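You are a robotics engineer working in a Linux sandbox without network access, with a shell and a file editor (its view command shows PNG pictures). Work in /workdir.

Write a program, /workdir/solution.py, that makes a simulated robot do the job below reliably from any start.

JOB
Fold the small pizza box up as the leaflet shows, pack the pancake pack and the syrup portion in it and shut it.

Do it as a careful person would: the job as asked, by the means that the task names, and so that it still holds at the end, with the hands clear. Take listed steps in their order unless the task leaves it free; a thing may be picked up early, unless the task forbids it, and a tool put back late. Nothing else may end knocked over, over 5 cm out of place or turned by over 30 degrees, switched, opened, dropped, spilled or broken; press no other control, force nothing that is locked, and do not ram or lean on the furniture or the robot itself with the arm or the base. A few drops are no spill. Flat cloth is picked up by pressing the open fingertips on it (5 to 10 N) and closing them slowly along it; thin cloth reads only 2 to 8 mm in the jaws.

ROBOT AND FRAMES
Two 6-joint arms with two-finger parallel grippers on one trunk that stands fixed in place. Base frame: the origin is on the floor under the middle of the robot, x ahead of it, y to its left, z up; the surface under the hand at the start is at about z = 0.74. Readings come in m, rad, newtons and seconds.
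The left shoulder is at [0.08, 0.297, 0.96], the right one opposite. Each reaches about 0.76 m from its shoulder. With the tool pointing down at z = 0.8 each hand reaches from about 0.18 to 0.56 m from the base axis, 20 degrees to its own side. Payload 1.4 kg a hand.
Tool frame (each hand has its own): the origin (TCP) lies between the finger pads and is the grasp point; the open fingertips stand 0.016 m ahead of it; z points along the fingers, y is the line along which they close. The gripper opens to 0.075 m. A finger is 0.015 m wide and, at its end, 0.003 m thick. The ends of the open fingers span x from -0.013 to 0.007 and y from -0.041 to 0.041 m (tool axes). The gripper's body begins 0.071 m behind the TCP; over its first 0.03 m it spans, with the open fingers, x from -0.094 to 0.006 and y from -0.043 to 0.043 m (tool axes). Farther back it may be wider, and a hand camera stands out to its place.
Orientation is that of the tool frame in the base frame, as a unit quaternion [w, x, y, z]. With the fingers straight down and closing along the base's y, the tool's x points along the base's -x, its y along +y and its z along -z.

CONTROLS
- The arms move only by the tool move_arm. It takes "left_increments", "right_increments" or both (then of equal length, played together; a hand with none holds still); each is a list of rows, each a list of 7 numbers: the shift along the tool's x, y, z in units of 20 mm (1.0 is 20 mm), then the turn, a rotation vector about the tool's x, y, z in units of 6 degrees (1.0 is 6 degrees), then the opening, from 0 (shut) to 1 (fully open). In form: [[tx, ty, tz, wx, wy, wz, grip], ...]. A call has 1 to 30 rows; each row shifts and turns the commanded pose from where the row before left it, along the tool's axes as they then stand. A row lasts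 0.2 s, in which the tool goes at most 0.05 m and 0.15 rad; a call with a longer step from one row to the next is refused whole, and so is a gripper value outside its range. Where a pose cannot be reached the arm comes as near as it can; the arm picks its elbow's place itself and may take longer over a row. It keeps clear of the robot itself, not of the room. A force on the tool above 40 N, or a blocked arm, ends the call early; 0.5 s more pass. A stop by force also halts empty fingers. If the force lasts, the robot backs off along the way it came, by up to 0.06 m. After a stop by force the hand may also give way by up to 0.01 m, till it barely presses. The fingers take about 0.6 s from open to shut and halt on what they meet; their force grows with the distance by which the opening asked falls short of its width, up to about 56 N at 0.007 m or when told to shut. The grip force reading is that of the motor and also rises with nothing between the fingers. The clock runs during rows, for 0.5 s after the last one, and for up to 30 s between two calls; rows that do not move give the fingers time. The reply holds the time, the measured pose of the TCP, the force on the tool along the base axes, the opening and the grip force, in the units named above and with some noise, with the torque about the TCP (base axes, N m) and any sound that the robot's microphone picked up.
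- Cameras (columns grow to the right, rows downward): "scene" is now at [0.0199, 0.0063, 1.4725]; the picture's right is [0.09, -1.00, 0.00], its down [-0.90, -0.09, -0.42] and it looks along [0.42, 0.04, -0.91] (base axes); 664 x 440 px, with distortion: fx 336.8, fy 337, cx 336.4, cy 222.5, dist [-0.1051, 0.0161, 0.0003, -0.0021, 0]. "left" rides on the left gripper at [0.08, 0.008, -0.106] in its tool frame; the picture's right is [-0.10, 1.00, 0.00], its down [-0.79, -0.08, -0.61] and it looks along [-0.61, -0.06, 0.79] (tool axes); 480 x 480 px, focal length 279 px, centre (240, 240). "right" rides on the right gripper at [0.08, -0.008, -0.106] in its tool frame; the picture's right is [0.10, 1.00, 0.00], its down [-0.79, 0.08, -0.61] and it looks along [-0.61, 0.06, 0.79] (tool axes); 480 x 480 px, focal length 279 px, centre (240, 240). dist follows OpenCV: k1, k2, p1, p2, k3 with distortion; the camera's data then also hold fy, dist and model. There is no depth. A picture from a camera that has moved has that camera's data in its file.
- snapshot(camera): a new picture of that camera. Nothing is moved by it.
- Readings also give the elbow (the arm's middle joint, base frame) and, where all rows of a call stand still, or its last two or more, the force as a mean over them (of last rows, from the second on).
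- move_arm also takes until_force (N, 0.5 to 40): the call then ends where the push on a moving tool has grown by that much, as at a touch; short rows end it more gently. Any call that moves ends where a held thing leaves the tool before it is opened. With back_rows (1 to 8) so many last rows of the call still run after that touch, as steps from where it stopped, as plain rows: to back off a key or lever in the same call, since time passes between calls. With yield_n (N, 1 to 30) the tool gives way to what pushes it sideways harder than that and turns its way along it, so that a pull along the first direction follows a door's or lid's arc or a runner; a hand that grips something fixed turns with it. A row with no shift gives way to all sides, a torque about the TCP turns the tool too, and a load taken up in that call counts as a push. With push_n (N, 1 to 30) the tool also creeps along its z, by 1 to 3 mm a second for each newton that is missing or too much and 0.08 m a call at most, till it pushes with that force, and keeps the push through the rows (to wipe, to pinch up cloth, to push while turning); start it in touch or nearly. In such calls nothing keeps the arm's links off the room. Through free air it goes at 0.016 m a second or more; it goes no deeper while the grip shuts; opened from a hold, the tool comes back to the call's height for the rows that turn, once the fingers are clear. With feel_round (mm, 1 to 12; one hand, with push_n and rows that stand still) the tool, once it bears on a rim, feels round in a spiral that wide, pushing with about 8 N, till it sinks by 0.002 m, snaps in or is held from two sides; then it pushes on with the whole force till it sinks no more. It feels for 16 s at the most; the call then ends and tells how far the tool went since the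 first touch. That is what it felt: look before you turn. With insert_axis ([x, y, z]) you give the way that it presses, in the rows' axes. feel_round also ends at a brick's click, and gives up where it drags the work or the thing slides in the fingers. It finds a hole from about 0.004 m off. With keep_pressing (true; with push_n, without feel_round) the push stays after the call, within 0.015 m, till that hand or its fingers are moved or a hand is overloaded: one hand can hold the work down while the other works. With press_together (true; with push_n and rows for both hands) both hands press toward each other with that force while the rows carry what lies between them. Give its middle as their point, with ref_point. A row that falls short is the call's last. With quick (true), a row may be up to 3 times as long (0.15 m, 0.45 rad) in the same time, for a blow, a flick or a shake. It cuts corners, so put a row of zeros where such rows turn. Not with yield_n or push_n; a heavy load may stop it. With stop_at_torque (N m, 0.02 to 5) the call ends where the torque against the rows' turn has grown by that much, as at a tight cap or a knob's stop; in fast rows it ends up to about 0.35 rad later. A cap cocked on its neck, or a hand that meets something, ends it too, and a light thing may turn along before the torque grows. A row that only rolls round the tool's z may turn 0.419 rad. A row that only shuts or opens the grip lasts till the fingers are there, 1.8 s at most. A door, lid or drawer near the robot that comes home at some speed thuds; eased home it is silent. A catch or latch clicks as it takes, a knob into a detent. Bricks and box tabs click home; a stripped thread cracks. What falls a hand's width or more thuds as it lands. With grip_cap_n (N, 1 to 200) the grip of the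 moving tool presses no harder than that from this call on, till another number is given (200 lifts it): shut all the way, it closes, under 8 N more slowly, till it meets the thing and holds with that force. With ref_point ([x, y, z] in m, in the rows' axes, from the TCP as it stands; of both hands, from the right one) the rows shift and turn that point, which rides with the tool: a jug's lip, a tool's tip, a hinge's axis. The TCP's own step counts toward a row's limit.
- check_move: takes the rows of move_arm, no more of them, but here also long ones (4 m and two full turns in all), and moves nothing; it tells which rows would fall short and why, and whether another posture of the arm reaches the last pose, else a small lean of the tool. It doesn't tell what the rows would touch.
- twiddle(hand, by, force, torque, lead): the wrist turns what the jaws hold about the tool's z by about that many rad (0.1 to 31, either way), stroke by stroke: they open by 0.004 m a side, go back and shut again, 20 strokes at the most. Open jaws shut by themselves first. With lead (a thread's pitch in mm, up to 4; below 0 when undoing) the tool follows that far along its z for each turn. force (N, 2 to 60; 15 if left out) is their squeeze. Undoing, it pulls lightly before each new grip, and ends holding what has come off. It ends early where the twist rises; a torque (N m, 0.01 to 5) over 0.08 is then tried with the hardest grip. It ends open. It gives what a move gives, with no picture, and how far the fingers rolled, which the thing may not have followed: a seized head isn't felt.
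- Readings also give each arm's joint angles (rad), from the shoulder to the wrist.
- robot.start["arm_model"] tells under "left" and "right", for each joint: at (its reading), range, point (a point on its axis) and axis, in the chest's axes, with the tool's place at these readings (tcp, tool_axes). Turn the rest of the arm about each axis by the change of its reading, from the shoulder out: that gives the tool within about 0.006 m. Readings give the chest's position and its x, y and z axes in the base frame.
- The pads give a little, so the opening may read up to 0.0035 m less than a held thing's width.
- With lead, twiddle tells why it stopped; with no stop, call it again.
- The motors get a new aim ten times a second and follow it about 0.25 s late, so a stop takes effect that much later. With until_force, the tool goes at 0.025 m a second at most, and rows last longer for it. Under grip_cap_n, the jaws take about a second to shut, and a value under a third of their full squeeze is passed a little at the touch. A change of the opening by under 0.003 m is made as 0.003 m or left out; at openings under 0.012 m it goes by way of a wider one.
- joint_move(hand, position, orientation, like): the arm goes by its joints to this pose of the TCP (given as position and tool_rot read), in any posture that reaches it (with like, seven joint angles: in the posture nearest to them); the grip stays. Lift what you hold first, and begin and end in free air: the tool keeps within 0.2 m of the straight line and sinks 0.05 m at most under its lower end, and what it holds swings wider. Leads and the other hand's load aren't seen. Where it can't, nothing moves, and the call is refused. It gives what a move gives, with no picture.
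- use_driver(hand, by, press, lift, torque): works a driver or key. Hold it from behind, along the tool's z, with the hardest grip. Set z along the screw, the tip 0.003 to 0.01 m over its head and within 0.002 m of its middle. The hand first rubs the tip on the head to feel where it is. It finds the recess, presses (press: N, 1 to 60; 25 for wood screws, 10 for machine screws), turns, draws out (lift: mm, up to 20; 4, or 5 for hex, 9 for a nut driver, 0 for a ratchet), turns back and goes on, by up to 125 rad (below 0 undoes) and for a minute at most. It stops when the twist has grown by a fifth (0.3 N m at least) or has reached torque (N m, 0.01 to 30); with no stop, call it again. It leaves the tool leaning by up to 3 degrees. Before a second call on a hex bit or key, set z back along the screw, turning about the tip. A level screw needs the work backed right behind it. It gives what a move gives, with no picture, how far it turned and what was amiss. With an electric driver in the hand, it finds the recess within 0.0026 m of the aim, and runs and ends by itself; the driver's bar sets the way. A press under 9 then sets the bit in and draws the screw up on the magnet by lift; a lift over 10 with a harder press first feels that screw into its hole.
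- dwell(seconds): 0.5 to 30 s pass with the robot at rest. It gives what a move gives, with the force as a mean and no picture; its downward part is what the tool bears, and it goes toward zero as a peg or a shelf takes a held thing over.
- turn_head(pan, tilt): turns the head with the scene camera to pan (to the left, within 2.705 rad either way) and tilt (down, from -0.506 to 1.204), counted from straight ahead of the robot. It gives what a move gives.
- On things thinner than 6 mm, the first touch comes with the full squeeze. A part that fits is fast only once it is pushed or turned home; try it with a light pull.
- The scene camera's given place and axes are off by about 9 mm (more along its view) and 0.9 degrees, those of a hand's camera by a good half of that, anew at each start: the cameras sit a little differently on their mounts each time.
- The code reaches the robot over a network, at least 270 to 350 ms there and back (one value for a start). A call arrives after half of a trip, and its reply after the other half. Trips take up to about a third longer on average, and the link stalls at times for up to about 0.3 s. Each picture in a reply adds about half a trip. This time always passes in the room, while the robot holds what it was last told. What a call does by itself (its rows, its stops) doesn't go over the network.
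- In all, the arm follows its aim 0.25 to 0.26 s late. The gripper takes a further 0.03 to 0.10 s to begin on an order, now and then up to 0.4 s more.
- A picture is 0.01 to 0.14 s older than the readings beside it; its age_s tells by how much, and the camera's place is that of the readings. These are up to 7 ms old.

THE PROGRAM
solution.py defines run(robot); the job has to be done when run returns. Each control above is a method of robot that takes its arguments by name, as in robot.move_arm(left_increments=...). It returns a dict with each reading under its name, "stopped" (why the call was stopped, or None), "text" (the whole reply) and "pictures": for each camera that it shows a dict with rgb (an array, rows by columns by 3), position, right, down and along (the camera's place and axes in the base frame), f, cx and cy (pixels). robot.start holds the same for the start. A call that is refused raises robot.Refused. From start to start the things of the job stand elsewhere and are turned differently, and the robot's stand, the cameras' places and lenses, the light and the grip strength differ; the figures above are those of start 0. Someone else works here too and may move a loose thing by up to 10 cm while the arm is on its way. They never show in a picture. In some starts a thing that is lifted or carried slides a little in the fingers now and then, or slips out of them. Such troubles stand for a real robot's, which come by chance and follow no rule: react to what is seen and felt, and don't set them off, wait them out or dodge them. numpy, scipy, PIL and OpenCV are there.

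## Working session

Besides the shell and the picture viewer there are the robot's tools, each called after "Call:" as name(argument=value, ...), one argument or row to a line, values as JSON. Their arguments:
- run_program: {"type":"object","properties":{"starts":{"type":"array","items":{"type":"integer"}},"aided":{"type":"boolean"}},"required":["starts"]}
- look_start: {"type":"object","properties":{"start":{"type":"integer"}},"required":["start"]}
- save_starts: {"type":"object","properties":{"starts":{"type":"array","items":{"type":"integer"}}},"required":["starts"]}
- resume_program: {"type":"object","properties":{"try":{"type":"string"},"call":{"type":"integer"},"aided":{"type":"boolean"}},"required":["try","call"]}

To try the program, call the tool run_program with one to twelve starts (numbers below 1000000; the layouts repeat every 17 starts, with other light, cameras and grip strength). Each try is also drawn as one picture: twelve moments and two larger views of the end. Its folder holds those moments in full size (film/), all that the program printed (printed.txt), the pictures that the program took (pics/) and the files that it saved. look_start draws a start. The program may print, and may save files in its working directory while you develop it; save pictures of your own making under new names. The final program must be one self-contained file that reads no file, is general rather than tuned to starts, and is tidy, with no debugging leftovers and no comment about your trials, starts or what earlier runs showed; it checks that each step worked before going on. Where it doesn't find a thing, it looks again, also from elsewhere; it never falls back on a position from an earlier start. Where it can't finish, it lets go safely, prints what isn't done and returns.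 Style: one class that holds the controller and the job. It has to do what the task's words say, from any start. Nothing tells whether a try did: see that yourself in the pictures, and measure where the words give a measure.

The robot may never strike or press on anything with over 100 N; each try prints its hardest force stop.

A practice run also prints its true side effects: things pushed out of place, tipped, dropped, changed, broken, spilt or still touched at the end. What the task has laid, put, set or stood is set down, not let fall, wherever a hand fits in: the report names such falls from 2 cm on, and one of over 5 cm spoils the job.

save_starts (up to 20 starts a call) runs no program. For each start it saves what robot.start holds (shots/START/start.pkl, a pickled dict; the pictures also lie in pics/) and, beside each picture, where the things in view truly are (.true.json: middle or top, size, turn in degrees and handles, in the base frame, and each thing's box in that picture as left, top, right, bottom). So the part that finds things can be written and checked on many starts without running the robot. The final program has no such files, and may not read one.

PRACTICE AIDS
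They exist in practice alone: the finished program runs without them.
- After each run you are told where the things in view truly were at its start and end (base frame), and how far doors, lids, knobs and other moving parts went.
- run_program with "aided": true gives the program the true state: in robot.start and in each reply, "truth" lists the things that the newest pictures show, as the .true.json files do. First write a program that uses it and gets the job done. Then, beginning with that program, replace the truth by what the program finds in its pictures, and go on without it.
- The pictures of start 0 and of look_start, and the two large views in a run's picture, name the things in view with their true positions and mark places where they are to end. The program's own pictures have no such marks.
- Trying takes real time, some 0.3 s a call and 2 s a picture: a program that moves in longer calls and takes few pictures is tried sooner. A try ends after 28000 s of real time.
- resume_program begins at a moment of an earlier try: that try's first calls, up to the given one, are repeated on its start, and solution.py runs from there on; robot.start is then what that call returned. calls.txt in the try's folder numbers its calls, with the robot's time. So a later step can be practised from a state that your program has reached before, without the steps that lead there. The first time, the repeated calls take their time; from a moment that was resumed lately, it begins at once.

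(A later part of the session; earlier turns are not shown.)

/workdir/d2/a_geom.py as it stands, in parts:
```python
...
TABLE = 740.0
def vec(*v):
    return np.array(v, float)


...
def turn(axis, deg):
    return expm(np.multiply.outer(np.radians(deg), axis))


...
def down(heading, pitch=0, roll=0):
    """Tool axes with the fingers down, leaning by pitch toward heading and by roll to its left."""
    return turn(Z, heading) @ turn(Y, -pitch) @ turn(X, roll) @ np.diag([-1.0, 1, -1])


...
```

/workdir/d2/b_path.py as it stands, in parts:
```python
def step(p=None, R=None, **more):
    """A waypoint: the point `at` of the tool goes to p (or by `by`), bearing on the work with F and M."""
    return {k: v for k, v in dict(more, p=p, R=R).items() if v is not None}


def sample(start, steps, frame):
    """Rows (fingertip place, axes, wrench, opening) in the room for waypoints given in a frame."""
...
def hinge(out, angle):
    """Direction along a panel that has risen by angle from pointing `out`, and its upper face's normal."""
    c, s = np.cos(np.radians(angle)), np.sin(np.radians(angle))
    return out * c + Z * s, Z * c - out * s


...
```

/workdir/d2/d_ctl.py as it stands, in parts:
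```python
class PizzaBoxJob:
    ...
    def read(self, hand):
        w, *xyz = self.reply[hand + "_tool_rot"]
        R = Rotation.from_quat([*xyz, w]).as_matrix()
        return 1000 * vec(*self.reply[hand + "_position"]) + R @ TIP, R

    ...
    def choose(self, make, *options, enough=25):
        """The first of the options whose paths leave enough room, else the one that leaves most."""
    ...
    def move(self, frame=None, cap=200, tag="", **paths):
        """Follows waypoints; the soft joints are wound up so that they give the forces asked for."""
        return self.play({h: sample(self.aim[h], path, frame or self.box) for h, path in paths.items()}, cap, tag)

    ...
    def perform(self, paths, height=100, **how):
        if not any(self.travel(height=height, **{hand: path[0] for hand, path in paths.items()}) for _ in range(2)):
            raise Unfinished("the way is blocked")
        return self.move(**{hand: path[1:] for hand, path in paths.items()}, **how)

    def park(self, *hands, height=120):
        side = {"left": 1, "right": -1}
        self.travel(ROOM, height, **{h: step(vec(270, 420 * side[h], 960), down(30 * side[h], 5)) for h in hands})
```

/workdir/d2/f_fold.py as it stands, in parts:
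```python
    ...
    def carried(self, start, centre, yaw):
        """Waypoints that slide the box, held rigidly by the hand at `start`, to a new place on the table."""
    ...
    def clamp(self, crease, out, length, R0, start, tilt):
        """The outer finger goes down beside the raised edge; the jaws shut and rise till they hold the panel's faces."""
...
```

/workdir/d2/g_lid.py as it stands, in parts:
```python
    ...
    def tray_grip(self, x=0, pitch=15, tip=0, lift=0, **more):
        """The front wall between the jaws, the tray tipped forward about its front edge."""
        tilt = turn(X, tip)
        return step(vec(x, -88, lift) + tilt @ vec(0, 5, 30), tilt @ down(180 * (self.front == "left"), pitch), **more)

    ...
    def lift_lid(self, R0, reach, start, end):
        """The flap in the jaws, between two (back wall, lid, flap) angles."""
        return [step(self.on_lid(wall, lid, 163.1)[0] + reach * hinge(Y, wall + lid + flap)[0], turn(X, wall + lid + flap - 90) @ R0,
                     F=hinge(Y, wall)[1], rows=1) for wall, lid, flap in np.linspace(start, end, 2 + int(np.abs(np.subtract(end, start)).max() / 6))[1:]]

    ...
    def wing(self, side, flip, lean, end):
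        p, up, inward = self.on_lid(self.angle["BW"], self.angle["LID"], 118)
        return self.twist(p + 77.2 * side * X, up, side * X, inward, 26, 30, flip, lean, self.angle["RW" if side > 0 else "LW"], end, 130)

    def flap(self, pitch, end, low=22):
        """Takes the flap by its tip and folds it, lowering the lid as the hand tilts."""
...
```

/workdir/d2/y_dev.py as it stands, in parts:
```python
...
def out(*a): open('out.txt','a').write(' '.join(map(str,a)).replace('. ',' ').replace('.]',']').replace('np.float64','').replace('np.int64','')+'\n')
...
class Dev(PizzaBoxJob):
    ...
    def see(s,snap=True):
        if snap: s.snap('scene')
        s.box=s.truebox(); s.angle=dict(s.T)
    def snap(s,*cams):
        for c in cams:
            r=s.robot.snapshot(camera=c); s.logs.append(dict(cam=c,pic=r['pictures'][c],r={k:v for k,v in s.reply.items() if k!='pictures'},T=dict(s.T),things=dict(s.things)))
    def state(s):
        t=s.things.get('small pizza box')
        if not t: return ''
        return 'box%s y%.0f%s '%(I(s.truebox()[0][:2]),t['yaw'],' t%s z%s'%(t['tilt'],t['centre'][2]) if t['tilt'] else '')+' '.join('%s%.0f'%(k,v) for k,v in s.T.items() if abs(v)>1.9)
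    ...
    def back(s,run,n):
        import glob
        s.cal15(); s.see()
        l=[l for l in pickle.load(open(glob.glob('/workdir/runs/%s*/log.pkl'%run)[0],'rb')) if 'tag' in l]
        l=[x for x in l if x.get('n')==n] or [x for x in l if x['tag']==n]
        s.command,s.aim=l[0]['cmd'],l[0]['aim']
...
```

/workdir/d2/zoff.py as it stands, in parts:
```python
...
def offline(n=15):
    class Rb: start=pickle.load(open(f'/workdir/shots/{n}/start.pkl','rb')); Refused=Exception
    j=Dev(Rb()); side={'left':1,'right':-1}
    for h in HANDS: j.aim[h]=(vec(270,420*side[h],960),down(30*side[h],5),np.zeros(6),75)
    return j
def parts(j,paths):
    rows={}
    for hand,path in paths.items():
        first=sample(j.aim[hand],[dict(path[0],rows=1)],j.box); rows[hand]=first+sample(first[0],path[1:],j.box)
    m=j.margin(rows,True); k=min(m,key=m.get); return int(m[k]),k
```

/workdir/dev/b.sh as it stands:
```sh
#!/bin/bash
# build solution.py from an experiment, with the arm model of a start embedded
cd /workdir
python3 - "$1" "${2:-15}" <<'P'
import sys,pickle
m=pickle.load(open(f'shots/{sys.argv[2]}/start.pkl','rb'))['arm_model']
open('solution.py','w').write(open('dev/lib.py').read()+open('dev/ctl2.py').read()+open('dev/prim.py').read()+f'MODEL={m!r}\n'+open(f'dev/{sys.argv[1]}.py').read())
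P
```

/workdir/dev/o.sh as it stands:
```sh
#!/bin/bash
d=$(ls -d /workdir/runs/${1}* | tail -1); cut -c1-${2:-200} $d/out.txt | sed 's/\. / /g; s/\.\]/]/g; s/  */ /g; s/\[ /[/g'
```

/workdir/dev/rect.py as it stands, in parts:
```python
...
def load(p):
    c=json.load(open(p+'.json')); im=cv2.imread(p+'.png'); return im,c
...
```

```bash
cd /workdir; for f in e1 e7 e8 e9 e10 e11 e12 e13; do echo "--- $f"; cat d2/$f.py; done; cat d2/b.sh d2/o.sh d2/q.sh d2/zoff.py d2/m.py; ls runs | tail -15
```

```text
--- e1
def experiment(j):
    j.cal15(); j.see()
    j.carry((400,70),148); j.park('left'); j.see(); out(j.state())
    for sg,name in ((1,'RS'),(-1,'LS')):
        h='right'; u=X*sg
        def whole(y,lean):
            o=vec(sg*81.5,y,0); R0=down(-90,lean)
            return {h:sum(j.prise(h,o,u,51,R0,10,56),[])+j.clamp(o,u,51,R0,22,20)[0]+j.swing(o,u,31,R0,70,152)}
        y,lean=j.choose(whole,(0,40,-40),(20,28,12)); o=vec(sg*81.5,y,0); R0=down(-90,lean)
        for k in range(4):
            a=max(0,j.angle[name])
            if a>19: break
            plant,roll,leave=j.prise(h,o,u,51,R0,a,min(62,2*a+36))
            j.perform({h:plant},height=40 if k else 100); j.move(cap=14,tag='roll',**{h:roll}); j.move(tag='free',**{h:leave}); j.see(False)
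        path,r=j.clamp(o,u,51,R0,j.angle[name],20)
        j.perform({h:path},height=40,tag='clamp')
        top=150 if sg>0 else 130
        j.move(tag='turn',**{h:j.swing(o,u,r,R0,70,top)})
        if sg<0:
            for k in range(3): j.reply=j.robot.dwell(seconds=10); j.show({h:0},'dwell',0)
        j.move(tag='back',**{h:j.swing(o,u,r,R0,top,100,0)})
        j.move(tag='open',**{h:[step(width=50,rows=3),step(by=60*Z)]})
        for k in range(2): j.reply=j.robot.dwell(seconds=15); j.show({h:0},'dwell',0)
        j.see()
--- e7
def experiment(j):
    j.cal15(); j.unsure={'left','right'}; j.see(); h='right'; out(j.state())
    for sg,name,top,n in ((1,'RS',140,1),(1,'RS',140,4),(-1,'LS',140,0),(-1,'LS',140,0),(-1,'LS',140,0),(-1,'LS',140,0)):
        u=X*sg
        parts=lambda y,lean:j.squeeze(vec(81.5*sg,y,0),u,51,down(-90,lean),j.angle[name],top)
        p,c,e=parts(0,20)
        j.perform({h:p})
        j.move(cap=20,tag='press',**{h:c})
        for k in range(n): j.reply=j.robot.dwell(seconds=30)
        j.move(tag='ease',**{h:e}); j.see(False)
    j.reply=j.robot.dwell(seconds=30); j.see(); out(j.state())
--- e8
def experiment(j):
    j.cal15(); j.unsure={'left','right'}; j.see(); h='right'
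    j.unpin('right'); j.perform({'left':j.holding('left',vec(0,-170,3),15,0,12)},tag='hold'); j.see()
    for side in (1,1,-1,-1):
        j.see(False); name='RB' if side>0 else 'LB'; hand='right'
        if j.angle[name]>66: continue
        up, inward = hinge(side * X, min(84, j.angle[name[0] + "S"] + 3))
        foot = vec(81.5 * side, 83.2, 1.5) + 24 * up
        parts = lambda top, lean, flip: j.twist(foot, up, Y, inward, 38, 25, flip, lean, j.angle[name], top, 60)
        take, fold, leave = parts(*j.choose(lambda *o: {hand: sum(parts(*o), [])}, (135, 125, 105, 85, 65), (0, 15, -15), (1, -1), enough=12))
        j.perform({hand: take + fold}, height=80, tag="twist"); j.move(tag="leave", **{hand: leave})
    j.unpin('left'); j.park('right'); j.see(); out(j.state())
    h='left'; o=vec(0,-141,0); u=-Y; R0=down(180,15)
    for k in range(4):
        a=max(0,j.angle['IW']+j.angle['WT'])
        if a>17: break
        plant,roll,leave=j.prise(h,o,u,52,R0,a,min(62,2*a+40))
        j.perform({h:plant},height=40 if k else 100); j.move(cap=14,tag='roll',**{h:roll}); j.move(tag='free',**{h:leave}); j.see(False)
    path,r=j.clamp(o,u,52,R0,a,30)
    up=j.raise_front(R0,r-3.4,60,25)
    j.perform({'right':j.holding('right',vec(0,72,3),25,0,18)},tag='hold'); j.see(False)
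    j.perform({h:path},height=40,tag='clamp')
    j.move(tag='up',**{h:up[:7]}); j.move(tag='up',**{h:up[7:]}); j.snap('scene')
    j.move(tag='back',**{h:[step(j.chain(60,30,r-3.4),R0,rows=6),step(width=50,rows=3),step(by=45*Z)]}); j.see(False)
    j.unpin('right'); j.see(); out(j.state())
--- e9
def experiment(j):
    j.cal15(); j.unsure={'left','right'}; j.see()
    j.perform({'right':j.gripping(-1,50,25,j.angle['LS'],90)},tag='hold'); j.see(False)
    push,brace,over,rounding,pinch=j.roll_front(1,-90,j.angle['FW'],j.angle['IW']+j.angle['WT'],88)
    j.perform({'left':push},tag='push')
    j.move(tag='brace',left=brace)
    for s in over: j.move(tag='over',left=[s])
    j.snap('right')
    for s in rounding: j.move(tag='round',left=[s])
    for s in pinch: j.move(tag='pinch',cap=25,left=[s])
    j.snap('right')
    j.move(tag='open',right=[step(rows=2),step(width=30,rows=3),step(by=60*Z)])
    j.move(tag='off',left=[step(width=40,rows=4)])
    j.move(tag='off',left=[step(by=70*Z)])
    j.snap('left','right'); j.see(); out(j.state())
--- e10
def experiment(j):
    j.cal15(); j.unsure={'left','right'}; j.see(); j.snap('left')
    j.perform({'left':j.pin('left',vec(0,-81,56),down(-90,0),10)},tag='top')
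    for f in (16,22,28,34): j.move(tag='top',left=[step(F=-f*Z,rows=3),step(F=-f*Z,rows=2)])
    j.unpin('left'); j.see(); out(j.state())
    j.travel(left=step(vec(20,-10,60),down(-90,-10),width=75)); j.snap('left')
    j.travel(left=step(vec(20,-60,70),down(-150,10),width=75)); j.snap('left')
--- e11
def carry(j,c,yaw):
    j.move(tag='carry',cap=20,left=j.carried(j.tray_grip(),c,yaw)); j.see(False)
def grip(j):
    j.perform({'left':[j.tray_grip(lift=50,width=40),j.tray_grip(speed=15),step(width=0,rows=6)]},cap=20,tag='grip'); j.see(False)
def experiment(j):
    j.back('050','carry')
    j.move(left=[step(width=40,rows=3),step(by=60*Z)]); j.park('left')
    h='right'; o=vec(0,300.7,0); R0=down(180,20)
    for k in range(5):
        a=max(0,j.angle['FL'])
        if a>19: break
        plant,shut,roll,leave=j.prise(o,Y,42.3,R0,a,min(62,2*a+40))
        j.perform({h:plant},height=40 if k else 100)
        for n in range(4):
            w=j.width(h); j.move(cap=14,tag='nip',**{h:shut})
            if w-j.width(h)<1: break
        j.move(cap=14,tag='roll',**{h:roll}); j.move(tag='free',**{h:leave}); j.see(False)
    j.perform({'right':j.holding('right',vec(0,260,3),15)},tag='hold'); j.see(False)
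    j.perform({'left':j.tuck(15)},tag='tuck'); j.unpin('right'); j.see()
    path,r=j.clamp(o,Y,42.3,R0,a,32)
    j.perform({h:path},height=40,tag='clamp')
    j.move(tag='lift',right=j.lift_lid(R0,r,(0,0,58),(30,0,30)))
    j.move(tag='lift',right=j.lift_lid(R0,r,(30,0,30),(62,0,0))); j.see()
    j.move(left=[step(rows=3),step(vec(0,78,60),speed=10),step(vec(0,50,110))])
    grip(j)
    j.move(tag='raise',right=j.lift_lid(R0,r,(62,0,0),(92,0,-10))+j.lift_lid(R0,r,(92,0,-10),(92,15,-10))); j.see()
    j.move(tag='leave',right=j.lift_lid(R0,r,(92,15,-10),(50,5,5))+[step(width=40,rows=3),step(by=45*hinge(Y,60)[0])]); j.see(False)
    j.park('right',height=260)
    carry(j,(410,80),145)
    for side in (1,-1):
        take,fold,leave=j.wing(side,*j.choose(lambda *o:{'right':sum(j.wing(side,*o),[])},(1,-1),(20,12),(138,120)))
        j.perform({'right':take},height=230,tag='take'); j.move(tag='fold',right=fold); j.move(tag='leave',right=leave); j.see()
    j.park('right',height=260)
    carry(j,(420,90),188)
    take,fold,leave=j.flap(*j.choose(lambda *o:{'right':sum(j.flap(*o),[])},(15,25,35),(125,115)))
    j.perform({'right':take},height=230,tag='take'); j.move(tag='fold',right=fold); j.move(tag='leave',right=leave); j.see()
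    j.park('right',height=260); j.see(); out(j.state())
--- e12
def experiment(j):
    j.back('051','tuck'); h='right'; j.unpin('right')
    o=vec(0,300.7,0); out_=Y; axis=X
    for pitch in (22,8):
      for share,tilt,press in ((0,-4,20),(0.3,-3,20),(0.5,-2,20),(0.5,-2,10),(0.7,-2,20)):
        R0=down(180,pitch); inner=-np.sign(R0[:,1]@out_)*Y/2; pin=o-14*out_+3*Z; flat=turn(axis,tilt)@R0
        M=lambda w:-axis*press*share*w
        plant=[step(pin+30*Z,flat,width=OPEN,at=inner*OPEN),step(pin+10*Z,at=inner*OPEN,speed=15),step(pin,at=inner*OPEN,speed=5),step(F=-6*Z,at=inner*60),step(F=-press*Z,M=M(70),at=inner*OPEN)]
        j.perform({h:plant},height=30)
        tip=lambda: [I((j.pose(h)[0]+j.pose(h)[1]@(s*inner*j.width(h))-j.box[0])@j.box[1]) for s in (1,-1)]
        a=tip()
        j.move(cap=14,**{h:[step(pin,F=-press*Z-2*out_,M=M(56),at=inner*56,width=0,rows=6)]})
        out(pitch,share,tilt,press,a,tip(),round(j.width(h)),j.reply['right_finger_force'],round(j.T['FL']))
        j.move(**{h:[step(F=-3*Z,rows=2),step(by=14*Z,width=OPEN,rows=4)]})
--- e13
def carry(j,c,yaw):
    j.move(tag='carry',cap=20,left=j.carried(j.tray_grip(),c,yaw)); j.see(False)
def grip(j):
    j.perform({'left':[j.tray_grip(lift=50,width=40),j.tray_grip(speed=15),step(width=0,rows=6)]},cap=20,tag='grip'); j.see(False)
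def experiment(j):
    j.back('055','hold'); h='right'; o=vec(0,300.7,0); R0=down(180,20); a=21
    j.perform({'left':j.tuck(22)},tag='tuck'); j.unpin('right'); j.see()
    path,r=j.clamp(o,Y,42.3,R0,a,32)
    j.perform({h:path},height=40,tag='clamp')
    j.move(tag='lift',right=j.lift_lid(R0,r,(0,0,58),(30,10,15))+j.lift_lid(R0,r,(30,10,15),(50,10,-5)))
    j.move(tag='lift',right=j.lift_lid(R0,r,(50,10,-5),(62,10,-10)))
    j.move(tag='lift',right=j.lift_lid(R0,r,(62,10,-10),(70,10,-12))); j.see()
    j.move(tag='lower',right=j.lift_lid(R0,r,(70,10,-12),(34,4,12)))
    j.move(tag='off',left=[step(rows=3),step(vec(0,80,25),speed=8),step(vec(0,76,70),speed=10),step(vec(0,40,110))]); j.see(False)
    grip(j)
    j.move(tag='raise',right=j.lift_lid(R0,r,(34,4,12),(60,10,-5)))
    j.move(tag='raise',right=j.lift_lid(R0,r,(60,10,-5),(92,14,-12))); j.see()
    j.move(tag='leave',right=j.lift_lid(R0,r,(92,14,-12),(48,5,5))+[step(width=40,rows=3),step(by=45*hinge(Y,60)[0])]); j.see(False)
    j.park('right',height=260)
    carry(j,(410,80),145)
    for side in (1,-1):
        take,fold,leave=j.wing(side,*j.choose(lambda *o:{'right':sum(j.wing(side,*o),[])},(1,-1),(20,12),(138,120)))
        j.perform({'right':take},height=230,tag='take'); j.move(tag='fold',right=fold); j.move(tag='leave',right=leave); j.see()
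    j.park('right',height=260)
    carry(j,(420,90),188)
    take,fold,leave=j.flap(*j.choose(lambda *o:{'right':sum(j.flap(*o),[])},(15,25,35),(125,115)))
    j.perform({'right':take},height=230,tag='take'); j.move(tag='fold',right=fold); j.move(tag='leave',right=leave); j.see()
    j.park('right',height=260); j.see(); out(j.state())
#!/bin/bash
cd /workdir; cat d2/[a-y]_*.py d2/$1.py > solution.py; python3 -c "import ast;ast.parse(open('solution.py').read())"
#!/bin/bash
d=$(ls -d /workdir/runs/* | tail -1); [ -n "$1" ] && d=$(ls -d /workdir/runs/${1}* | tail -1); echo $d; cut -c1-${2:-220} $d/out.txt
#!/bin/bash
/workdir/d2/o.sh $1 $2 | grep -v "tight {'arms'" | sed -E 's/ (WT9.|WT8[5-9]|IW9.|IW8[5-9]|FW9.|FW89|RF90|LF90|RF89|LF89|RS89|LS89|RS90|LS90)//g'
# offline job object
import glob,pickle
src=''.join(open(f).read() for f in sorted(glob.glob('/workdir/d2/[a-y]_*.py')))
exec(compile(src,'src','exec'),globals())
def out(*a): pass
def offline(n=15):
    class Rb: start=pickle.load(open(f'/workdir/shots/{n}/start.pkl','rb')); Refused=Exception
    j=Dev(Rb()); side={'left':1,'right':-1}
    for h in HANDS: j.aim[h]=(vec(270,420*side[h],960),down(30*side[h],5),np.zeros(6),75)
    return j
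def parts(j,paths):
    rows={}
    for hand,path in paths.items():
        first=sample(j.aim[hand],[dict(path[0],rows=1)],j.box); rows[hand]=first+sample(first[0],path[1:],j.box)
    m=j.margin(rows,True); k=min(m,key=m.get); return int(m[k]),k
import sys,glob,cv2,numpy as np
# montage of a run's pictures: m.py run [pattern] [cols] [height]
d=sorted(glob.glob(f'/workdir/runs/{sys.argv[1]}*'))[-1]; pats=(sys.argv[2] if len(sys.argv)>2 else '').split(',')
fs=[f for f in sorted(glob.glob(d+'/pics/*.png')) if any(p in f.split('/')[-1] for p in pats)]; cols=int(sys.argv[3]) if len(sys.argv)>3 else 4; H=int(sys.argv[4]) if len(sys.argv)>4 else 360
ims=[]
for f in fs:
    im=cv2.imread(f)
    if im.shape[1]>500: im=im[20:400,140:520]
    im=cv2.resize(im,(H,H),interpolation=cv2.INTER_CUBIC if H>im.shape[0] else cv2.INTER_AREA); cv2.putText(im,f.split('/')[-1][:-4],(4,14),0,.5,(0,255,255),1); ims.append(im)
ims+=[0*ims[0]]*(-len(ims)%cols)
cv2.imwrite('/workdir/tmp/a.png',np.vstack([np.hstack(ims[i:i+cols]) for i in range(0,len(ims),cols)]))
043_start15
044_start15
045_start15
046_start15
047_start15
048_start15
049_start15
050_start15
051_start15
052_start15
053_start15
054_start15
055_start15
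056_start15
057_start15
```

```bash
cd /workdir; cat dev/vis.py; cat dev/cal2.py; cat shots/15/*.true.json | head -c 5000; ls shots/15 shots/15/pics
```

```text
# ---- model of the blank, mm, box frame
def _mir(p): return [(-x,y) for x,y in p][::-1]
def _sym(p): return p+_mir(p)
_ear=[(84.5,83.2),(130.5,83.2),(130.5,123),(120,142),(84.5,142)]
_fear=[(x,-y) for x,y in _ear][::-1]
_side=[(81.5,-83.2),(132.5,-83.2),(132.5,83.2),(81.5,83.2)]
_wing=[(77.2,144),(88,147.5),(98,155),(109,170),(119.5,192),(119.5,277),(77.2,293)]
PANELS={ # name: parent, hinge point, hinge axis, outline (counter-clockwise)
 'B':(None,None,None,_sym([(81.5,-86.5),(81.5,86.5)])),
 'RS':('B',(81.5,0),(0,-1),_side),'LS':('B',(-81.5,0),(0,1),_mir(_side)),
 'RF':('RS',(0,-83.2),(-1,0),_fear),'LF':('LS',(0,-83.2),(-1,0),_mir(_fear)),
 'RB':('RS',(0,83.2),(1,0),_ear),'LB':('LS',(0,83.2),(1,0),_mir(_ear)),
 'FW':('B',(0,-86.5),(-1,0),_sym([(82.5,-137.5),(82.5,-86.5)])),
 'WT':('FW',(0,-137.5),(-1,0),_sym([(78.5,-144.4),(78.5,-137.5)])),
 'IW':('WT',(0,-144.4),(-1,0),_sym([(27,-193),(28,-196),(60,-196),(61.5,-193),(75.5,-193),(78.5,-144.4)])),
 'BW':('B',(0,86.5),(1,0),_sym([(81.5,86.5),(81.5,137.6)])),
 'LID':('BW',(0,137.6),(1,0),_sym([(77.2,137.6),(77.2,300.7)])),
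 'RW':('LID',(77.2,0),(0,-1),_wing),'LW':('LID',(-77.2,0),(0,1),_mir(_wing)),
 'FL':('LID',(0,300.7),(1,0),_sym([(71,300.7),(60,343)]))}
def panel_frames(angles):
    F={}
    for n,(par,pt,ax,_) in PANELS.items():
        if par is None: F[n]=(np.eye(3),np.zeros(3)); continue
        Q=rot(A([*ax,0.])*np.radians(angles.get(n,0))); p=A([*pt,1.5]); R,t=F[par]
        F[n]=(R@Q,t+R@(p-Q@p))
    return F
def flat_outline(step=5):
    im=np.zeros((600*2,300*2),np.uint8)
    for n,v in PANELS.items(): cv2.fillPoly(im,[np.round((A(v[3])+[150,220])*2*16).astype(np.int32)],1,shift=4)
    P=[];N=[]
    for n,v in PANELS.items():
        o=A(v[3],float)
        for a,b in zip(o,np.roll(o,-1,0)):
            L=np.linalg.norm(b-a); k=int(L//step)
            for i in range(k):
                p=a+(b-a)*(i+.5)/k; nn=A([b[1]-a[1],a[0]-b[0]])/L
                if all(im[int(q[1]*2+440),int(q[0]*2+300)]==0 for q in (p+nn*2,p+nn*5)): P.append(p);N.append(nn)
    return A(P),A(N)
FLAT=flat_outline()
def chroma(rgb):
    f=cv2.GaussianBlur(rgb.astype(np.float32),(0,0),0.7)
    return (f[...,0]-f[...,2])/(f.sum(2)+30), f.mean(2)
def proj(cam,X):
    z=np.maximum(X[...,2],1e-3); x=X[...,0]/z; y=X[...,1]/z
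    if 'dist' in cam:
        k1,k2,p1,p2,k3=cam['dist']; r=np.minimum(x*x+y*y,2.5); d=1+r*(k1+r*(k2+r*k3))
        x,y=x*d+2*p1*x*y+p2*(r+2*x*x),y*d+p1*(r+2*y*y)+2*p2*x*y
    return np.stack([cam['f']*x+cam['cx']-.5,cam.get('fy',cam['f'])*y+cam['cy']-.5],-1)
def campose(cam):
    u,_,v=np.linalg.svd(A([cam['right'],cam['down'],cam['along']]).T); return A(cam['position']),u@v
def samp(im,uv): return cv2.remap(im,uv[...,0].astype(np.float32),uv[...,1].astype(np.float32),cv2.INTER_LINEAR,borderMode=cv2.BORDER_CONSTANT,borderValue=np.nan)
def fit_flat(cam,p,R,sig=(15,0.06),spans=(40,25,15,8,4,3,3)):
    "camera pose (p mm,R) in the box frame"
    ch,lum=chroma(cam['rgb']); card=ch>0.12; ref=np.median(lum[card]) if card.any() else 100
    dark=cv2.dilate((lum<0.45*ref).astype(np.uint8),np.ones((5,5))); dark=cv2.dilate(cv2.erode((lum<0.45*ref).astype(np.uint8),np.ones((7,7))),np.ones((13,13)))
    ch=np.where(dark>0,np.nan,ch).astype(np.float32)
    P2,N2=FLAT; p0,R0=p.copy(),R.copy()
    for span in spans:
        facing=((p[:2]-P2)*N2).sum(1)>0
        X=np.c_[P2,np.where(facing,0.5,3)]; T=np.c_[-N2[:,1],N2[:,0],0*N2[:,0]]
        C=(X-p)@R; uv=proj(cam,C); t=proj(cam,(X+T-p)@R)-uv; t/=np.linalg.norm(t,axis=1)[:,None]+1e-9; n=np.c_[t[:,1],-t[:,0]]
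        n*=np.sign(((proj(cam,(X+np.c_[N2,0*N2[:,0]]-p)@R)-uv)*n).sum(1))[:,None]
        s=np.arange(-span-2,span+2.01,0.5); pr=samp(ch,uv[:,None]+n[:,None]*s[None,:,None])
        g=np.nan_to_num(pr[:,:-4]-pr[:,4:]); ss=s[2:-2]; i=g.argmax(1); gm=g.max(1); ok=(gm>0.04)&(C[:,2]>30)
        w=np.maximum(g-0.5*gm[:,None],0)*(np.abs(ss-ss[i][:,None])<2.1); d=(w*ss).sum(1)/(w.sum(1)+1e-9)
        tg=uv+n*d[:,None]
        if ok.sum()<10: return p,R,0,9
        X,n,tg=X[ok],n[ok],tg[ok]
        for it in range(4):
            f=lambda p,R:((proj(cam,(X-p)@R)-tg)*n).sum(1)
            e=f(p,R); J=np.stack([(f(p+dp,R)-e) for dp in np.eye(3)*.1]+[(f(p,rot(dr)@R)-e) for dr in np.eye(3)*1e-4],1)/A([.1]*3+[1e-4]*3)
            w=1/(1+(e/max(0.6,span/5))**2)/max(0.7,span/5)**2; W=1/A([sig[0]]*3+[sig[1]]*3)**2
            H=J.T@(J*w[:,None])+np.diag(W)
            dx=-np.linalg.solve(H,J.T@(w*e)+W*np.r_[p-p0,log(R@R0.T)]); p=p+dx[:3]; R=rot(dx[3:])@R
    return p,R,int((np.abs(e)<1.5).sum()),float(np.median(np.abs(e)))
def draw(cam,p,R,angles={},col=(0,255,0),im=None,S=2):
    if im is None: im=cv2.resize(cam['rgb'][...,::-1],None,fx=S,fy=S,interpolation=cv2.INTER_CUBIC)
    for n,(Q,t) in panel_frames(angles).items():
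        o=A(PANELS[n][3],float); o=np.concatenate([np.linspace(a,b,6) for a,b in zip(o,np.roll(o,-1,0))]); C=(np.c_[o,np.full(len(o),3)]@Q.T+t-p)@R
        uv=(proj(cam,C)+.5)*S-.5
        for i in range(len(o)-1):
            if min(C[i,2],C[i+1,2])>20: cv2.line(im,tuple(np.round(uv[i]*8).astype(int)),tuple(np.round(uv[i+1]*8).astype(int)),col,1,cv2.LINE_AA,3)
    return im
exec(open('/workdir/dev/lib.py').read().replace('print=P',''));exec(open('/workdir/dev/vis.py').read())
import glob,sys
from scipy.optimize import least_squares
L=pickle.load(open(glob.glob('runs/008*/log.pkl')[0],'rb')); D=pickle.load(open('tmp/cal.pkl','rb'))
for h in ('left','right'):
    k=Kin(L['model'][h]); S=[]
    for (hh,r,cmd,p,R,cp,cR,n,e) in D:
        if hh!=h: continue
        tp,tR=A(r[h+'_position']),q2R(r[h+'_tool_rot'])
        q=A(r[h+'_joint angles'])[[0,1,3,4,5,6]]; q,_=k.ik(tp,tR,q); qc,_=k.ik(*cmd[h],q)
        S.append((q,(q-qc)*A([80,80,80,10,10,10]),p,R,tR.T@(cp-tp),tR.T@cR,np.linalg.norm(r[h+'_ft_force'])>4.5 or r[h+'_position'][2]<0.762))
    mp=np.mean([s[4] for s in S],0); mR=Rot.from_matrix([s[5] for s in S]).mean().as_matrix()
    print(h,'mount',mp,np.std([s[4] for s in S],0)); print(mR)
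    def res(x,S,mode):
        o=[]
        for q,tau,p,R,_,_,ct in S:
            qq=q+x[:6]
            if 'sag' in mode:
                p_,R_,Pj,X=k.fk(q,True)
                pts=[(Pj[1]+Pj[2])/2,(Pj[2]+Pj[3])/2,Pj[4],(Pj[5]*2+p_)/3]; ms=[1.4,1.0,0.5,1.0]
                g=A([sum(m*np.cross(pt-Pj[j],[0,0,-9.81])@X[j] for m,pt,jj in zip(ms,pts,[1,2,3,5]) if jj>=j) for j in range(6)])
                qq=qq+x[18:24]*g*0.1
            if 'ext' in mode: qq=qq+x[24:30]*tau*0.1
            if 'gain' in mode: qq=qq+x[30:36]*(q-S[0][0])
            a,Q=k.fk(qq); cp=a+Q@(mp+x[6:9]); cR=Q@rot(x[9:12])@mR
            b0=A([0.3,0,0.74]); cp=b0+rot(x[15:18])@(cp-b0)+x[12:15]; cR=rot(x[15:18])@cR
            t=mR.T@(A([0,0,.016])-mp)
            o+=list((cp+cR@t-p-R@t)*1000)+list(np.degrees(log(cR@R.T))*3)
        return np.r_[o,x/A([.05]*6+[.006]*3+[.01]*3+[.0007]*3+[.0005,.0005,.004]+[.3]*12+[0.03]*6)*0.5]
    for mode,SS in [('',[s for s in S if not s[6]]),('sag',[s for s in S if not s[6]]),('sag gain',[s for s in S if not s[6]]),('sag ext',S)]:
        f=least_squares(res,np.zeros(36),args=(SS,mode),x_scale=0.01); e=f.fun[:-36].reshape(-1,6)
        print(mode,len(SS),'rms mm',e[:,:3].std(0).round(2),'deg',(e[:,3:].std(0)/3).round(2),'max',np.abs(e[:,:3]).max().round(1)); x=f.x
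        print('  off',np.degrees(x[:6]).round(1),'cam',(x[6:9]*1000).round(1),np.degrees(x[9:12]).round(1),'base',(x[12:15]*1000).round(1),np.degrees(x[15:18]).round(1),'sag',x[18:24].round(3),'ext',x[24:30].round(3),x[30:].round(3))
shots/15:
pics
start.pkl

shots/15/pics:
000_left.json
000_left.png
000_left.true.json
000_right.json
000_right.png
000_right.true.json
000_scene.json
000_scene.png
000_scene.true.jsoncat: 'shots/15/*.true.json': No such file or directory
```

```bash
cd /workdir; ls runs/057_start15 runs/057_start15/film; d2/o.sh 057; cat shots/15/pics/000_scene.true.json | python3 -c "
import json,sys
d=json.load(sys.stdin)
for t in (d if isinstance(d,list) else d.get('things',d)): print(json.dumps(t)[:420])
"
```

```text
runs/057_start15:
calls.txt
film
film.png
log.pkl
out.txt
pics
printed.txt
solution.py

runs/057_start15/film:
00_608s.png
01_608s.png
02_641s.png
03_641s.png
04_658s.png
05_658s.png
06_672s.png
07_672s.png
08_687s.png
09_687s.png
10_704s.png
11_704s.png
/workdir/runs/057_start15
tuck[3] l[3 69 4] e[3 -4 1] F[-1 -2 -15] w52/0 | box[399 82] y-174 RS89 LS89 RF90 RB133 LB131 FW89 WT90 IW89 FL21 
clamp[7] r[0 316 21] e[0 2 -3] F[1 0 -2] w5/10 | box[399 83] y-174 RS89 LS89 RF90 RB133 LB131 FW89 WT90 IW89 FL49 
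lift[8] r[-1 218 200] e[-1 2 -3] F[2 -1 1] w2/58 | box[399 82] y-175 RS89 LS89 RF90 RB133 LB131 FW89 WT90 IW89 BW47 LID12 FL-3 
lift[9] r[-1 177 223] e[-1 4 -3] F[-1 -1 1] w2/58 | box[399 82] y-175 RS89 LS89 RF90 RB133 LB131 FW89 WT90 IW89 BW59 LID12 FL-8 
lift[10] r[-2 160 227] e[-2 17 -8] F[-1 -4 1] w2/58 r[3 0 -1] | box[399 82] y-175 RS89 LS89 RF90 RB133 LB131 FW89 WT90 IW89 BW52 LID25 FL-5 
lower[12] r[-4 270 156] e[-4 -5 5] F[3 0 -1] w2/58 | box[399 81] y-175 RS89 LS89 RF90 RB133 LB131 FW89 WT90 IW89 BW32 LID10 FL8 
off[13] l[-1 41 109] e[-1 1 -1] F[2 -2 1] w52/0 | box[397 88] y-175 t3 z0.746 RS89 LS89 RF90 RB83 LB83 FW89 WT90 IW89 BW26 LID10 FL11 
grip[15] l[1 -81 30] e[1 2 0] F[-1 -1 0] w9/24 | box[396 85] y-175 t2 z0.744 RS89 LS89 RF90 RB83 LB83 FW90 WT90 IW91 BW27 LID11 FL10 
raise[16] r[-2 180 224] e[-2 1 0] F[0 -1 1] w2/58 | box[396 85] y-175 t1 z0.743 RS89 LS89 RF90 RB87 LB87 FW90 WT89 IW91 BW53 LID17 FL-6 
  tight {'r reach': -42, 'r joints': -33}
UNFINISHED there is no room for the next move
{"name": "small pizza box", "centre": [0.366, 0.077, 0.741], "size": [0.163, 0.173, 0.003], "yaw": -177.0, "tilt": 0, "foot_top_z": [0.74, 0.743], "box": [294, 188, 369, 252]}
{"name": "pancake pack", "centre": [0.451, 0.386, 0.751], "size": [0.115, 0.052, 0.022], "yaw": 76.0, "tilt": 0, "foot_top_z": [0.74, 0.762], "box": [202, 161, 248, 192]}
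{"name": "small pizza box inside", "top": [0.366, 0.075, 0.743], "size": [0.136, 0.136], "yaw": -177.0}
{"name": "syrup portion", "centre": [0.339, -0.407, 0.749], "size": [0.048, 0.048, 0.018], "yaw": 131.0, "tilt": 0, "foot_top_z": [0.74, 0.758], "box": [516, 241, 536, 260]}
{"name": "small pizza box lid flap", "centre": [0.384, -0.244, 0.741], "handles": [[0.385, -0.258, 0.741]], "moves": "turns", "axis": [-1.0, -0.06, 0.0], "pivot": [0.383, -0.223, 0.741], "now": 0.0, "shut_open": [90.0, 0.0], "box": [450, 203, 470, 255]}
{"name": "small pizza box right lid wing", "centre": [0.282, -0.151, 0.741], "handles": [[0.267, -0.164, 0.741]], "moves": "turns", "axis": [-0.06, 1.0, 0.0], "pivot": [0.301, -0.147, 0.741], "now": 0.0, "shut_open": [90.0, 0.0], "box": [390, 252, 451, 274]}
{"name": "small pizza box inner wall", "centre": [0.356, 0.246, 0.741], "handles": [[0.355, 0.263, 0.741]], "moves": "turns", "axis": [1.0, 0.06, 0.0], "pivot": [0.357, 0.221, 0.741], "now": -0.0, "shut_open": [90.0, 0.0], "box": [252, 187, 281, 243]}
{"name": "small pizza box wall top", "centre": [0.358, 0.218, 0.741], "moves": "turns", "axis": [1.0, 0.06, 0.0], "pivot": [0.358, 0.214, 0.741], "now": -0.0, "shut_open": [90.0, 0.0], "box": [272, 188, 284, 243]}
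{"name": "small pizza box lid", "centre": [0.378, -0.142, 0.741], "moves": "turns", "axis": [-1.0, -0.06, 0.0], "pivot": [0.373, -0.061, 0.741], "now": 0.0, "shut_open": [90.0, 0.0], "box": [387, 196, 454, 258]}
{"name": "small pizza box right front ear", "centre": [0.252, 0.183, 0.741], "handles": [[0.255, 0.206, 0.741]], "moves": "turns", "axis": [1.0, 0.06, 0.0], "pivot": [0.253, 0.154, 0.741], "now": -0.0, "shut_open": [90.0, 0.0], "box": [269, 245, 295, 265]}
{"name": "small pizza box front wall", "centre": [0.359, 0.189, 0.741], "moves": "turns", "axis": [1.0, 0.06, 0.0], "pivot": [0.361, 0.163, 0.741], "now": -0.0, "shut_open": [90.0, 0.0], "box": [274, 187, 303, 247]}
{"name": "small pizza box left lid wing", "centre": [0.475, -0.14, 0.741], "handles": [[0.491, -0.151, 0.741]], "moves": "turns", "axis": [0.06, -1.0, 0.0], "pivot": [0.455, -0.138, 0.741], "now": 0.0, "shut_open": [90.0, 0.0], "box": [391, 183, 447, 200]}
```

View /workdir/shots/15/pics/000_scene.png

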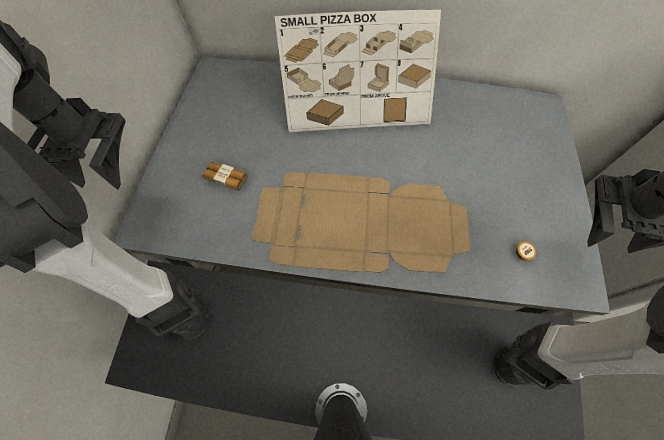

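```bash
cd /workdir; cat > tmp/f4.py <<'E'
exec(open('/workdir/d2/zoff.py').read()); j=offline()
o=vec(0,300.7,0)
for c in ((396,85),(370,60),(400,30),(430,60),(350,30)):
  for yaw in (175,186,196):
    j.box=(vec(*c,TABLE),turn(Z,yaw)); row=[]
    for pitch in (20,26,32):
        R0=down(180,pitch); path,r=j.clamp(o,Y,42.3,R0,21,32)
        a=parts(j,{'right':path})
        b=parts(j,{'right':j.lift_lid(R0,r,(34,4,12),(90,5,-10))})
        b2=parts(j,{'right':j.lift_lid(R0,r,(34,4,12),(90,-10,5))})
        row.append('%d:%d%s %d%s %d%s'%(pitch,a[0],a[1][1][0],b[0],b[1][1][0],b2[0],b2[1][1][0]))
    print(c,yaw,' | '.join(row))
E
python3 tmp/f4.py
```

```text
(396, 85) 175 20:54p 43j 57j | 26:46p 62j 75j | 32:35t 80j 87j
(396, 85) 186 20:57t 46j 58j | 26:48t 70j 81j | 32:35t 93j 103j
(396, 85) 196 20:57t 43j 53j | 26:48t 73j 81j | 32:35t 99j 107j
(370, 60) 175 20:28p 55j 65j | 26:20p 71j 81j | 32:13p 77j 76j
(370, 60) 186 20:57t 59j 68j | 26:48t 80j 88j | 32:35t 100j 108j
(370, 60) 196 20:57t 59j 66j | 26:48t 83j 90j | 32:35t 107j 113j
(400, 30) 175 20:57t 58j 67j | 26:48t 76j 85j | 32:35t 94j 93p
(400, 30) 186 20:57t 60j 68j | 26:48t 82j 90j | 32:35t 104j 111j
(400, 30) 196 20:57t 58j 63j | 26:48t 84j 89j | 32:35t 109j 113j
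(430, 60) 175 20:57t 42j 57j | 26:48t 64j 77j | 32:35t 85j 97j
(430, 60) 186 20:57t 42j 55j | 26:48t 70j 80j | 32:35t 95j 105j
(430, 60) 196 20:57t 36j 46j | 26:48t 70j 77j | 32:35t 99j 105j
(350, 30) 175 20:8p 63j 70j | 26:0p 77j 83p | 32:-6p 72j 70p
(350, 30) 186 20:57t 67j 73j | 26:48t 86j 92j | 32:35t 100p 98p
(350, 30) 196 20:57t 68j 73j | 26:48t 90j 94j | 32:35t 112j 116j
```

```bash
cd /workdir; cat > d2/e14.py <<'E'
def carry(j,c,yaw):
    j.move(tag='carry',cap=20,left=j.carried(j.tray_grip(),c,yaw)); j.see(False)
def experiment(j):
    j.back('057','raise'); h='right'; o=vec(0,300.7,0); R0=down(180,20); a=21
    path,r=j.clamp(o,Y,42.3,R0,a,32)
    j.move(tag='raise',right=j.lift_lid(R0,r,(60,10,-5),(92,3,-10))); j.see()
    j.move(tag='leave',right=j.lift_lid(R0,r,(92,3,-10),(48,3,5))+[step(width=40,rows=3),step(by=45*hinge(Y,60)[0])]); j.see(False)
    j.park('right',height=260)
    carry(j,(410,80),145)
    for side in (1,-1):
        take,fold,leave=j.wing(side,*j.choose(lambda *o:{'right':sum(j.wing(side,*o),[])},(1,-1),(20,12),(138,120)))
        j.perform({'right':take},height=230,tag='take'); j.move(tag='fold',right=fold); j.snap('scene'); j.move(tag='leave',right=leave); j.see()
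    j.park('right',height=260)
    carry(j,(420,90),188)
    take,fold,leave=j.flap(*j.choose(lambda *o:{'right':sum(j.flap(*o),[])},(15,25,35),(125,115)))
    j.perform({'right':take},height=230,tag='take'); j.move(tag='fold',right=fold); j.snap('scene'); j.move(tag='leave',right=leave); j.see()
    j.park('right',height=260); j.see(); out(j.state())
E
d2/b.sh e14
```

```text
(no output)
```

Call:
resume_program(
  try="057_start15",
  call=242,
  aided=true,
)

```text
start 15: the program ran to its end; ended at 718 s after 6 calls; force stops 0; side effects: pancake box front is still touched; pancake box inner is still touched; picture: runs/058_start15/film.png
truly, at the start (base frame, m): small pizza box middle [0.366, 0.077, 0.741], turned -177.0 degrees; pancake pack middle [0.451, 0.386, 0.751], turned 76.0 degrees; small pizza box inside top [0.366, 0.075, 0.743], turned -177.0 degrees; syrup portion middle [0.339, -0.407, 0.749], turned 131.0 degrees; small pizza box lid flap middle [0.384, -0.244, 0.741], turned to 0.0 degrees (shut 90.0, open 0.0); small pizza box right lid wing middle [0.282, -0.151, 0.741], turned to 0.0 degrees (shut 90.0, open 0.0); small pizza box inner wall middle [0.356, 0.246, 0.741], turned to -0.0 degrees (shut 90.0, open 0.0); small pizza box wall top middle [0.358, 0.218, 0.741], turned to -0.0 degrees (shut 90.0, open 0.0); small pizza box lid middle [0.378, -0.142, 0.741], turned to 0.0 degrees (shut 90.0, open 0.0); small pizza box right front ear middle [0.252, 0.183, 0.741], turned to -0.0 degrees (shut 90.0, open 0.0); small pizza box front wall middle [0.359, 0.189, 0.741], turned to -0.0 degrees (shut 90.0, open 0.0); small pizza box left lid wing middle [0.475, -0.14, 0.741], turned to 0.0 degrees (shut 90.0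, open 0.0)
truly, at the end (base frame, m): small pizza box middle [0.409, 0.082, 0.742], turned 146.0 degrees; pancake pack middle [0.451, 0.386, 0.751], turned 76.0 degrees; small pizza box inside top [0.408, 0.081, 0.743], turned 146.0 degrees; syrup portion middle [0.339, -0.407, 0.749], turned 131.0 degrees; small pizza box wall top middle [0.455, 0.152, 0.793], turned to 89.3 degrees (shut 90.0, open 0.0); small pizza box inner wall middle [0.454, 0.149, 0.767], turned to 91.2 degrees (shut 90.0, open 0.0); small pizza box front wall middle [0.457, 0.154, 0.767], turned to 89.5 degrees (shut 90.0, open 0.0); small pizza box right side middle [0.341, 0.128, 0.767], turned to 89.1 degrees (shut 90.0, open 0.0); small pizza box left side middle [0.477, 0.037, 0.767], turned to 89.1 degrees (shut 90.0, open 0.0); small pizza box right back ear middle [0.316, 0.04, 0.767], turned to 82.5 degrees (shut 90.0, open 0.0); small pizza box left back ear middle [0.405, -0.02, 0.767], turned to 82.5 degrees (shut 90.0, open 0.0); small pizza box back wall middle [0.348, -0.009, 0.753], turned to 25.8 degrees (shut 90.0, open 0.0); small pizza box lid middle [0.297, -0.085, 0.808], turned to 7.3 degrees (shut 90.0, open 0.0); small pizza box lid flap middle [0.25, -0.156, 0.864], turned to 1.2 degrees (shut 90.0, open 0.0); small pizza box right lid wing middle [0.215, -0.034, 0.81], turned to 0.4 degrees (shut 90.0, open 0.0); small pizza box left lid wing middle [0.377, -0.141, 0.81], turned to 0.4 degrees (shut 90.0, open 0.0)
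truly, parts that move: small pizza box lid flap turns from 90 (shut) to 0 (open) degrees: 0 at the start, -12.1 to 48.7 on the way, 1.2 at the end; small pizza box right lid wing turns from 90 (shut) to 0 (open) degrees: 0 at the start, 0 to 0.4 on the way, 0.4 at the end; small pizza box inner wall turns from 90 (shut) to 0 (open) degrees: -0 at the start, -0 to 91.2 on the way, 91.2 at the end; small pizza box wall top turns from 90 (shut) to 0 (open) degrees: -0 at the start, -0 to 90.1 on the way, 89.3 at the end; small pizza box lid turns from 90 (shut) to 0 (open) degrees: 0 at the start, -0.1 to 25.4 on the way, 7.3 at the end; small pizza box right front ear turns from 90 (shut) to 0 (open) degrees: -0 at the start, -0 to -0 on the way, -0 at the end; small pizza box front wall turns from 90 (shut) to 0 (open) degrees: -0 at the start, -0 to 89.7 on the way, 89.5 at the end; small pizza box left lid wing turns from 90 (shut) to 0 (open) degrees: 0 at the start, 0 to 0.4 on the way, 0.4 at the end
```

```bash
cd /workdir; d2/q.sh
```

```text
/workdir/runs/058_start15
raise[2] r[-4 75 244] e[-4 2 3] F[4 1 -2] w2/57 | box[395 87] y-175 RB89 LB87 BW77 LID20 FL-12 
leave[4] r[0 262 225] e[0 1 -2] F[-2 1 1] w40/0 | box[395 87] y-175 RB83 LB83 BW26 LID7 
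  tight {'r joints': 6}
carry[6] l[-66 -57 29] e[2 -2 -1] F[-2 2 -1] w9/24 | box[409 82] y146 RB82 LB82 BW26 LID7 
  # choose ((-20.0), (-1, 20, 138))
  tight {'r plate': -18}
UNFINISHED there is no room for the next move
```

```bash
cd /workdir; cat > tmp/f4.py <<'E'
exec(open('/workdir/d2/zoff.py').read()); j=offline()
o=vec(0,300.7,0)
print('raise to (92,L,-12) at pitch')
for c in ((396,85),(400,30),(370,20),(430,20)):
  for yaw in (175,186):
    j.box=(vec(*c,TABLE),turn(Z,yaw)); row=[]
    g=j.tray_grip(); j.aim['left']=sample(j.aim['left'],[dict(g,rows=1)],j.box)[0]
    for pitch in (26,32):
        R0=down(180,pitch); path,r=j.clamp(o,Y,42.3,R0,21,32)
        row.append('%d: '%pitch+' '.join('%d%s'%(a[0],a[1][1][0]) for a in [parts(j,{'right':j.lift_lid(R0,r,(34,4,12),(90,L,-12))}) for L in (10,18,26)]))
    print(c,yaw,parts(j,{'left':[g,g]})[0],' | '.join(row))
print('wings')
for BW,LID in ((26,7),(36,12)):
 j.angle=dict(BW=BW,LID=LID,RW=0,LW=0,FL=0)
 for c in ((400,30),(410,80),(450,110),(450,50),(490,110)):
  row=[]
  for yaw in (125,135,145,155,165):
    j.box=(vec(*c,TABLE),turn(Z,yaw))
    gs=[j.tray_grip(pitch=p) for p in (0,15,28)]; g=max(gs,key=lambda g:parts(j,{'left':[g,g]})[0]); j.aim['left']=sample(j.aim['left'],[dict(g,rows=1)],j.box)[0]
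    r=[max(parts(j,{'right':sum(j.wing(side,f,l,135),[])})[0] for f in (1,-1) for l in (10,20,35)) for side in (1,-1)]
    row.append('%d: L%d %d %d'%(yaw,parts(j,{'left':[g,g]})[0],*r))
  print(BW,c,' | '.join(row))
E
python3 tmp/f4.py
```

```text
raise to (92,L,-12) at pitch
(396, 85) 175 104 26: 45j -24j -127r | 32: 55r 17r -82r
(396, 85) 186 88 26: 56r 13j -78r | 32: 57r 19r -21r
(400, 30) 175 108 26: 56r 17r -35j | 32: 56r 18r -23r
(400, 30) 186 92 26: 57r 19r -21r | 32: 58r 19r -22r
(370, 20) 175 78 26: 56r 17r -20r | 32: 57r 18r -22r
(370, 20) 186 62 26: 57r 19r -21r | 32: 58r 19r -22r
(430, 20) 175 108 26: 55r 17r -34r | 32: 56r 18r -23r
(430, 20) 186 108 26: 57r 18r -21r | 32: 58r 19r -22r
wings
26 (400, 30) 125: L108 -20 24 | 135: L108 -20 45 | 145: L108 -20 27 | 155: L108 -32 45 | 165: L108 -43 35
26 (410, 80) 125: L108 -20 26 | 135: L108 -20 53 | 145: L108 -20 57 | 155: L108 -20 57 | 165: L108 -41 66
26 (450, 110) 125: L108 -20 50 | 135: L108 -20 68 | 145: L108 -18 71 | 155: L108 -20 78 | 165: L108 -20 77
26 (450, 50) 125: L108 -20 50 | 135: L108 -20 63 | 145: L108 -18 53 | 155: L108 -32 73 | 165: L108 -49 40
26 (490, 110) 125: L93 -18 63 | 135: L107 -18 81 | 145: L108 -18 77 | 155: L108 -17 81 | 165: L108 -8 57
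36 (400, 30) 125: L108 20 74 | 135: L108 20 87 | 145: L108 20 86 | 155: L108 7 91 | 165: L108 -6 50
36 (410, 80) 125: L108 20 73 | 135: L108 20 100 | 145: L108 20 106 | 155: L108 20 106 | 165: L108 17 66
36 (450, 110) 125: L108 20 78 | 135: L108 20 113 | 145: L108 20 120 | 155: L108 20 114 | 165: L108 14 56
36 (450, 50) 125: L108 20 81 | 135: L108 20 111 | 145: L108 20 102 | 155: L108 20 90 | 165: L108 7 32
36 (490, 110) 125: L93 20 102 | 135: L107 20 127 | 145: L108 20 128 | 155: L108 26 99 | 165: L108 20 7
```

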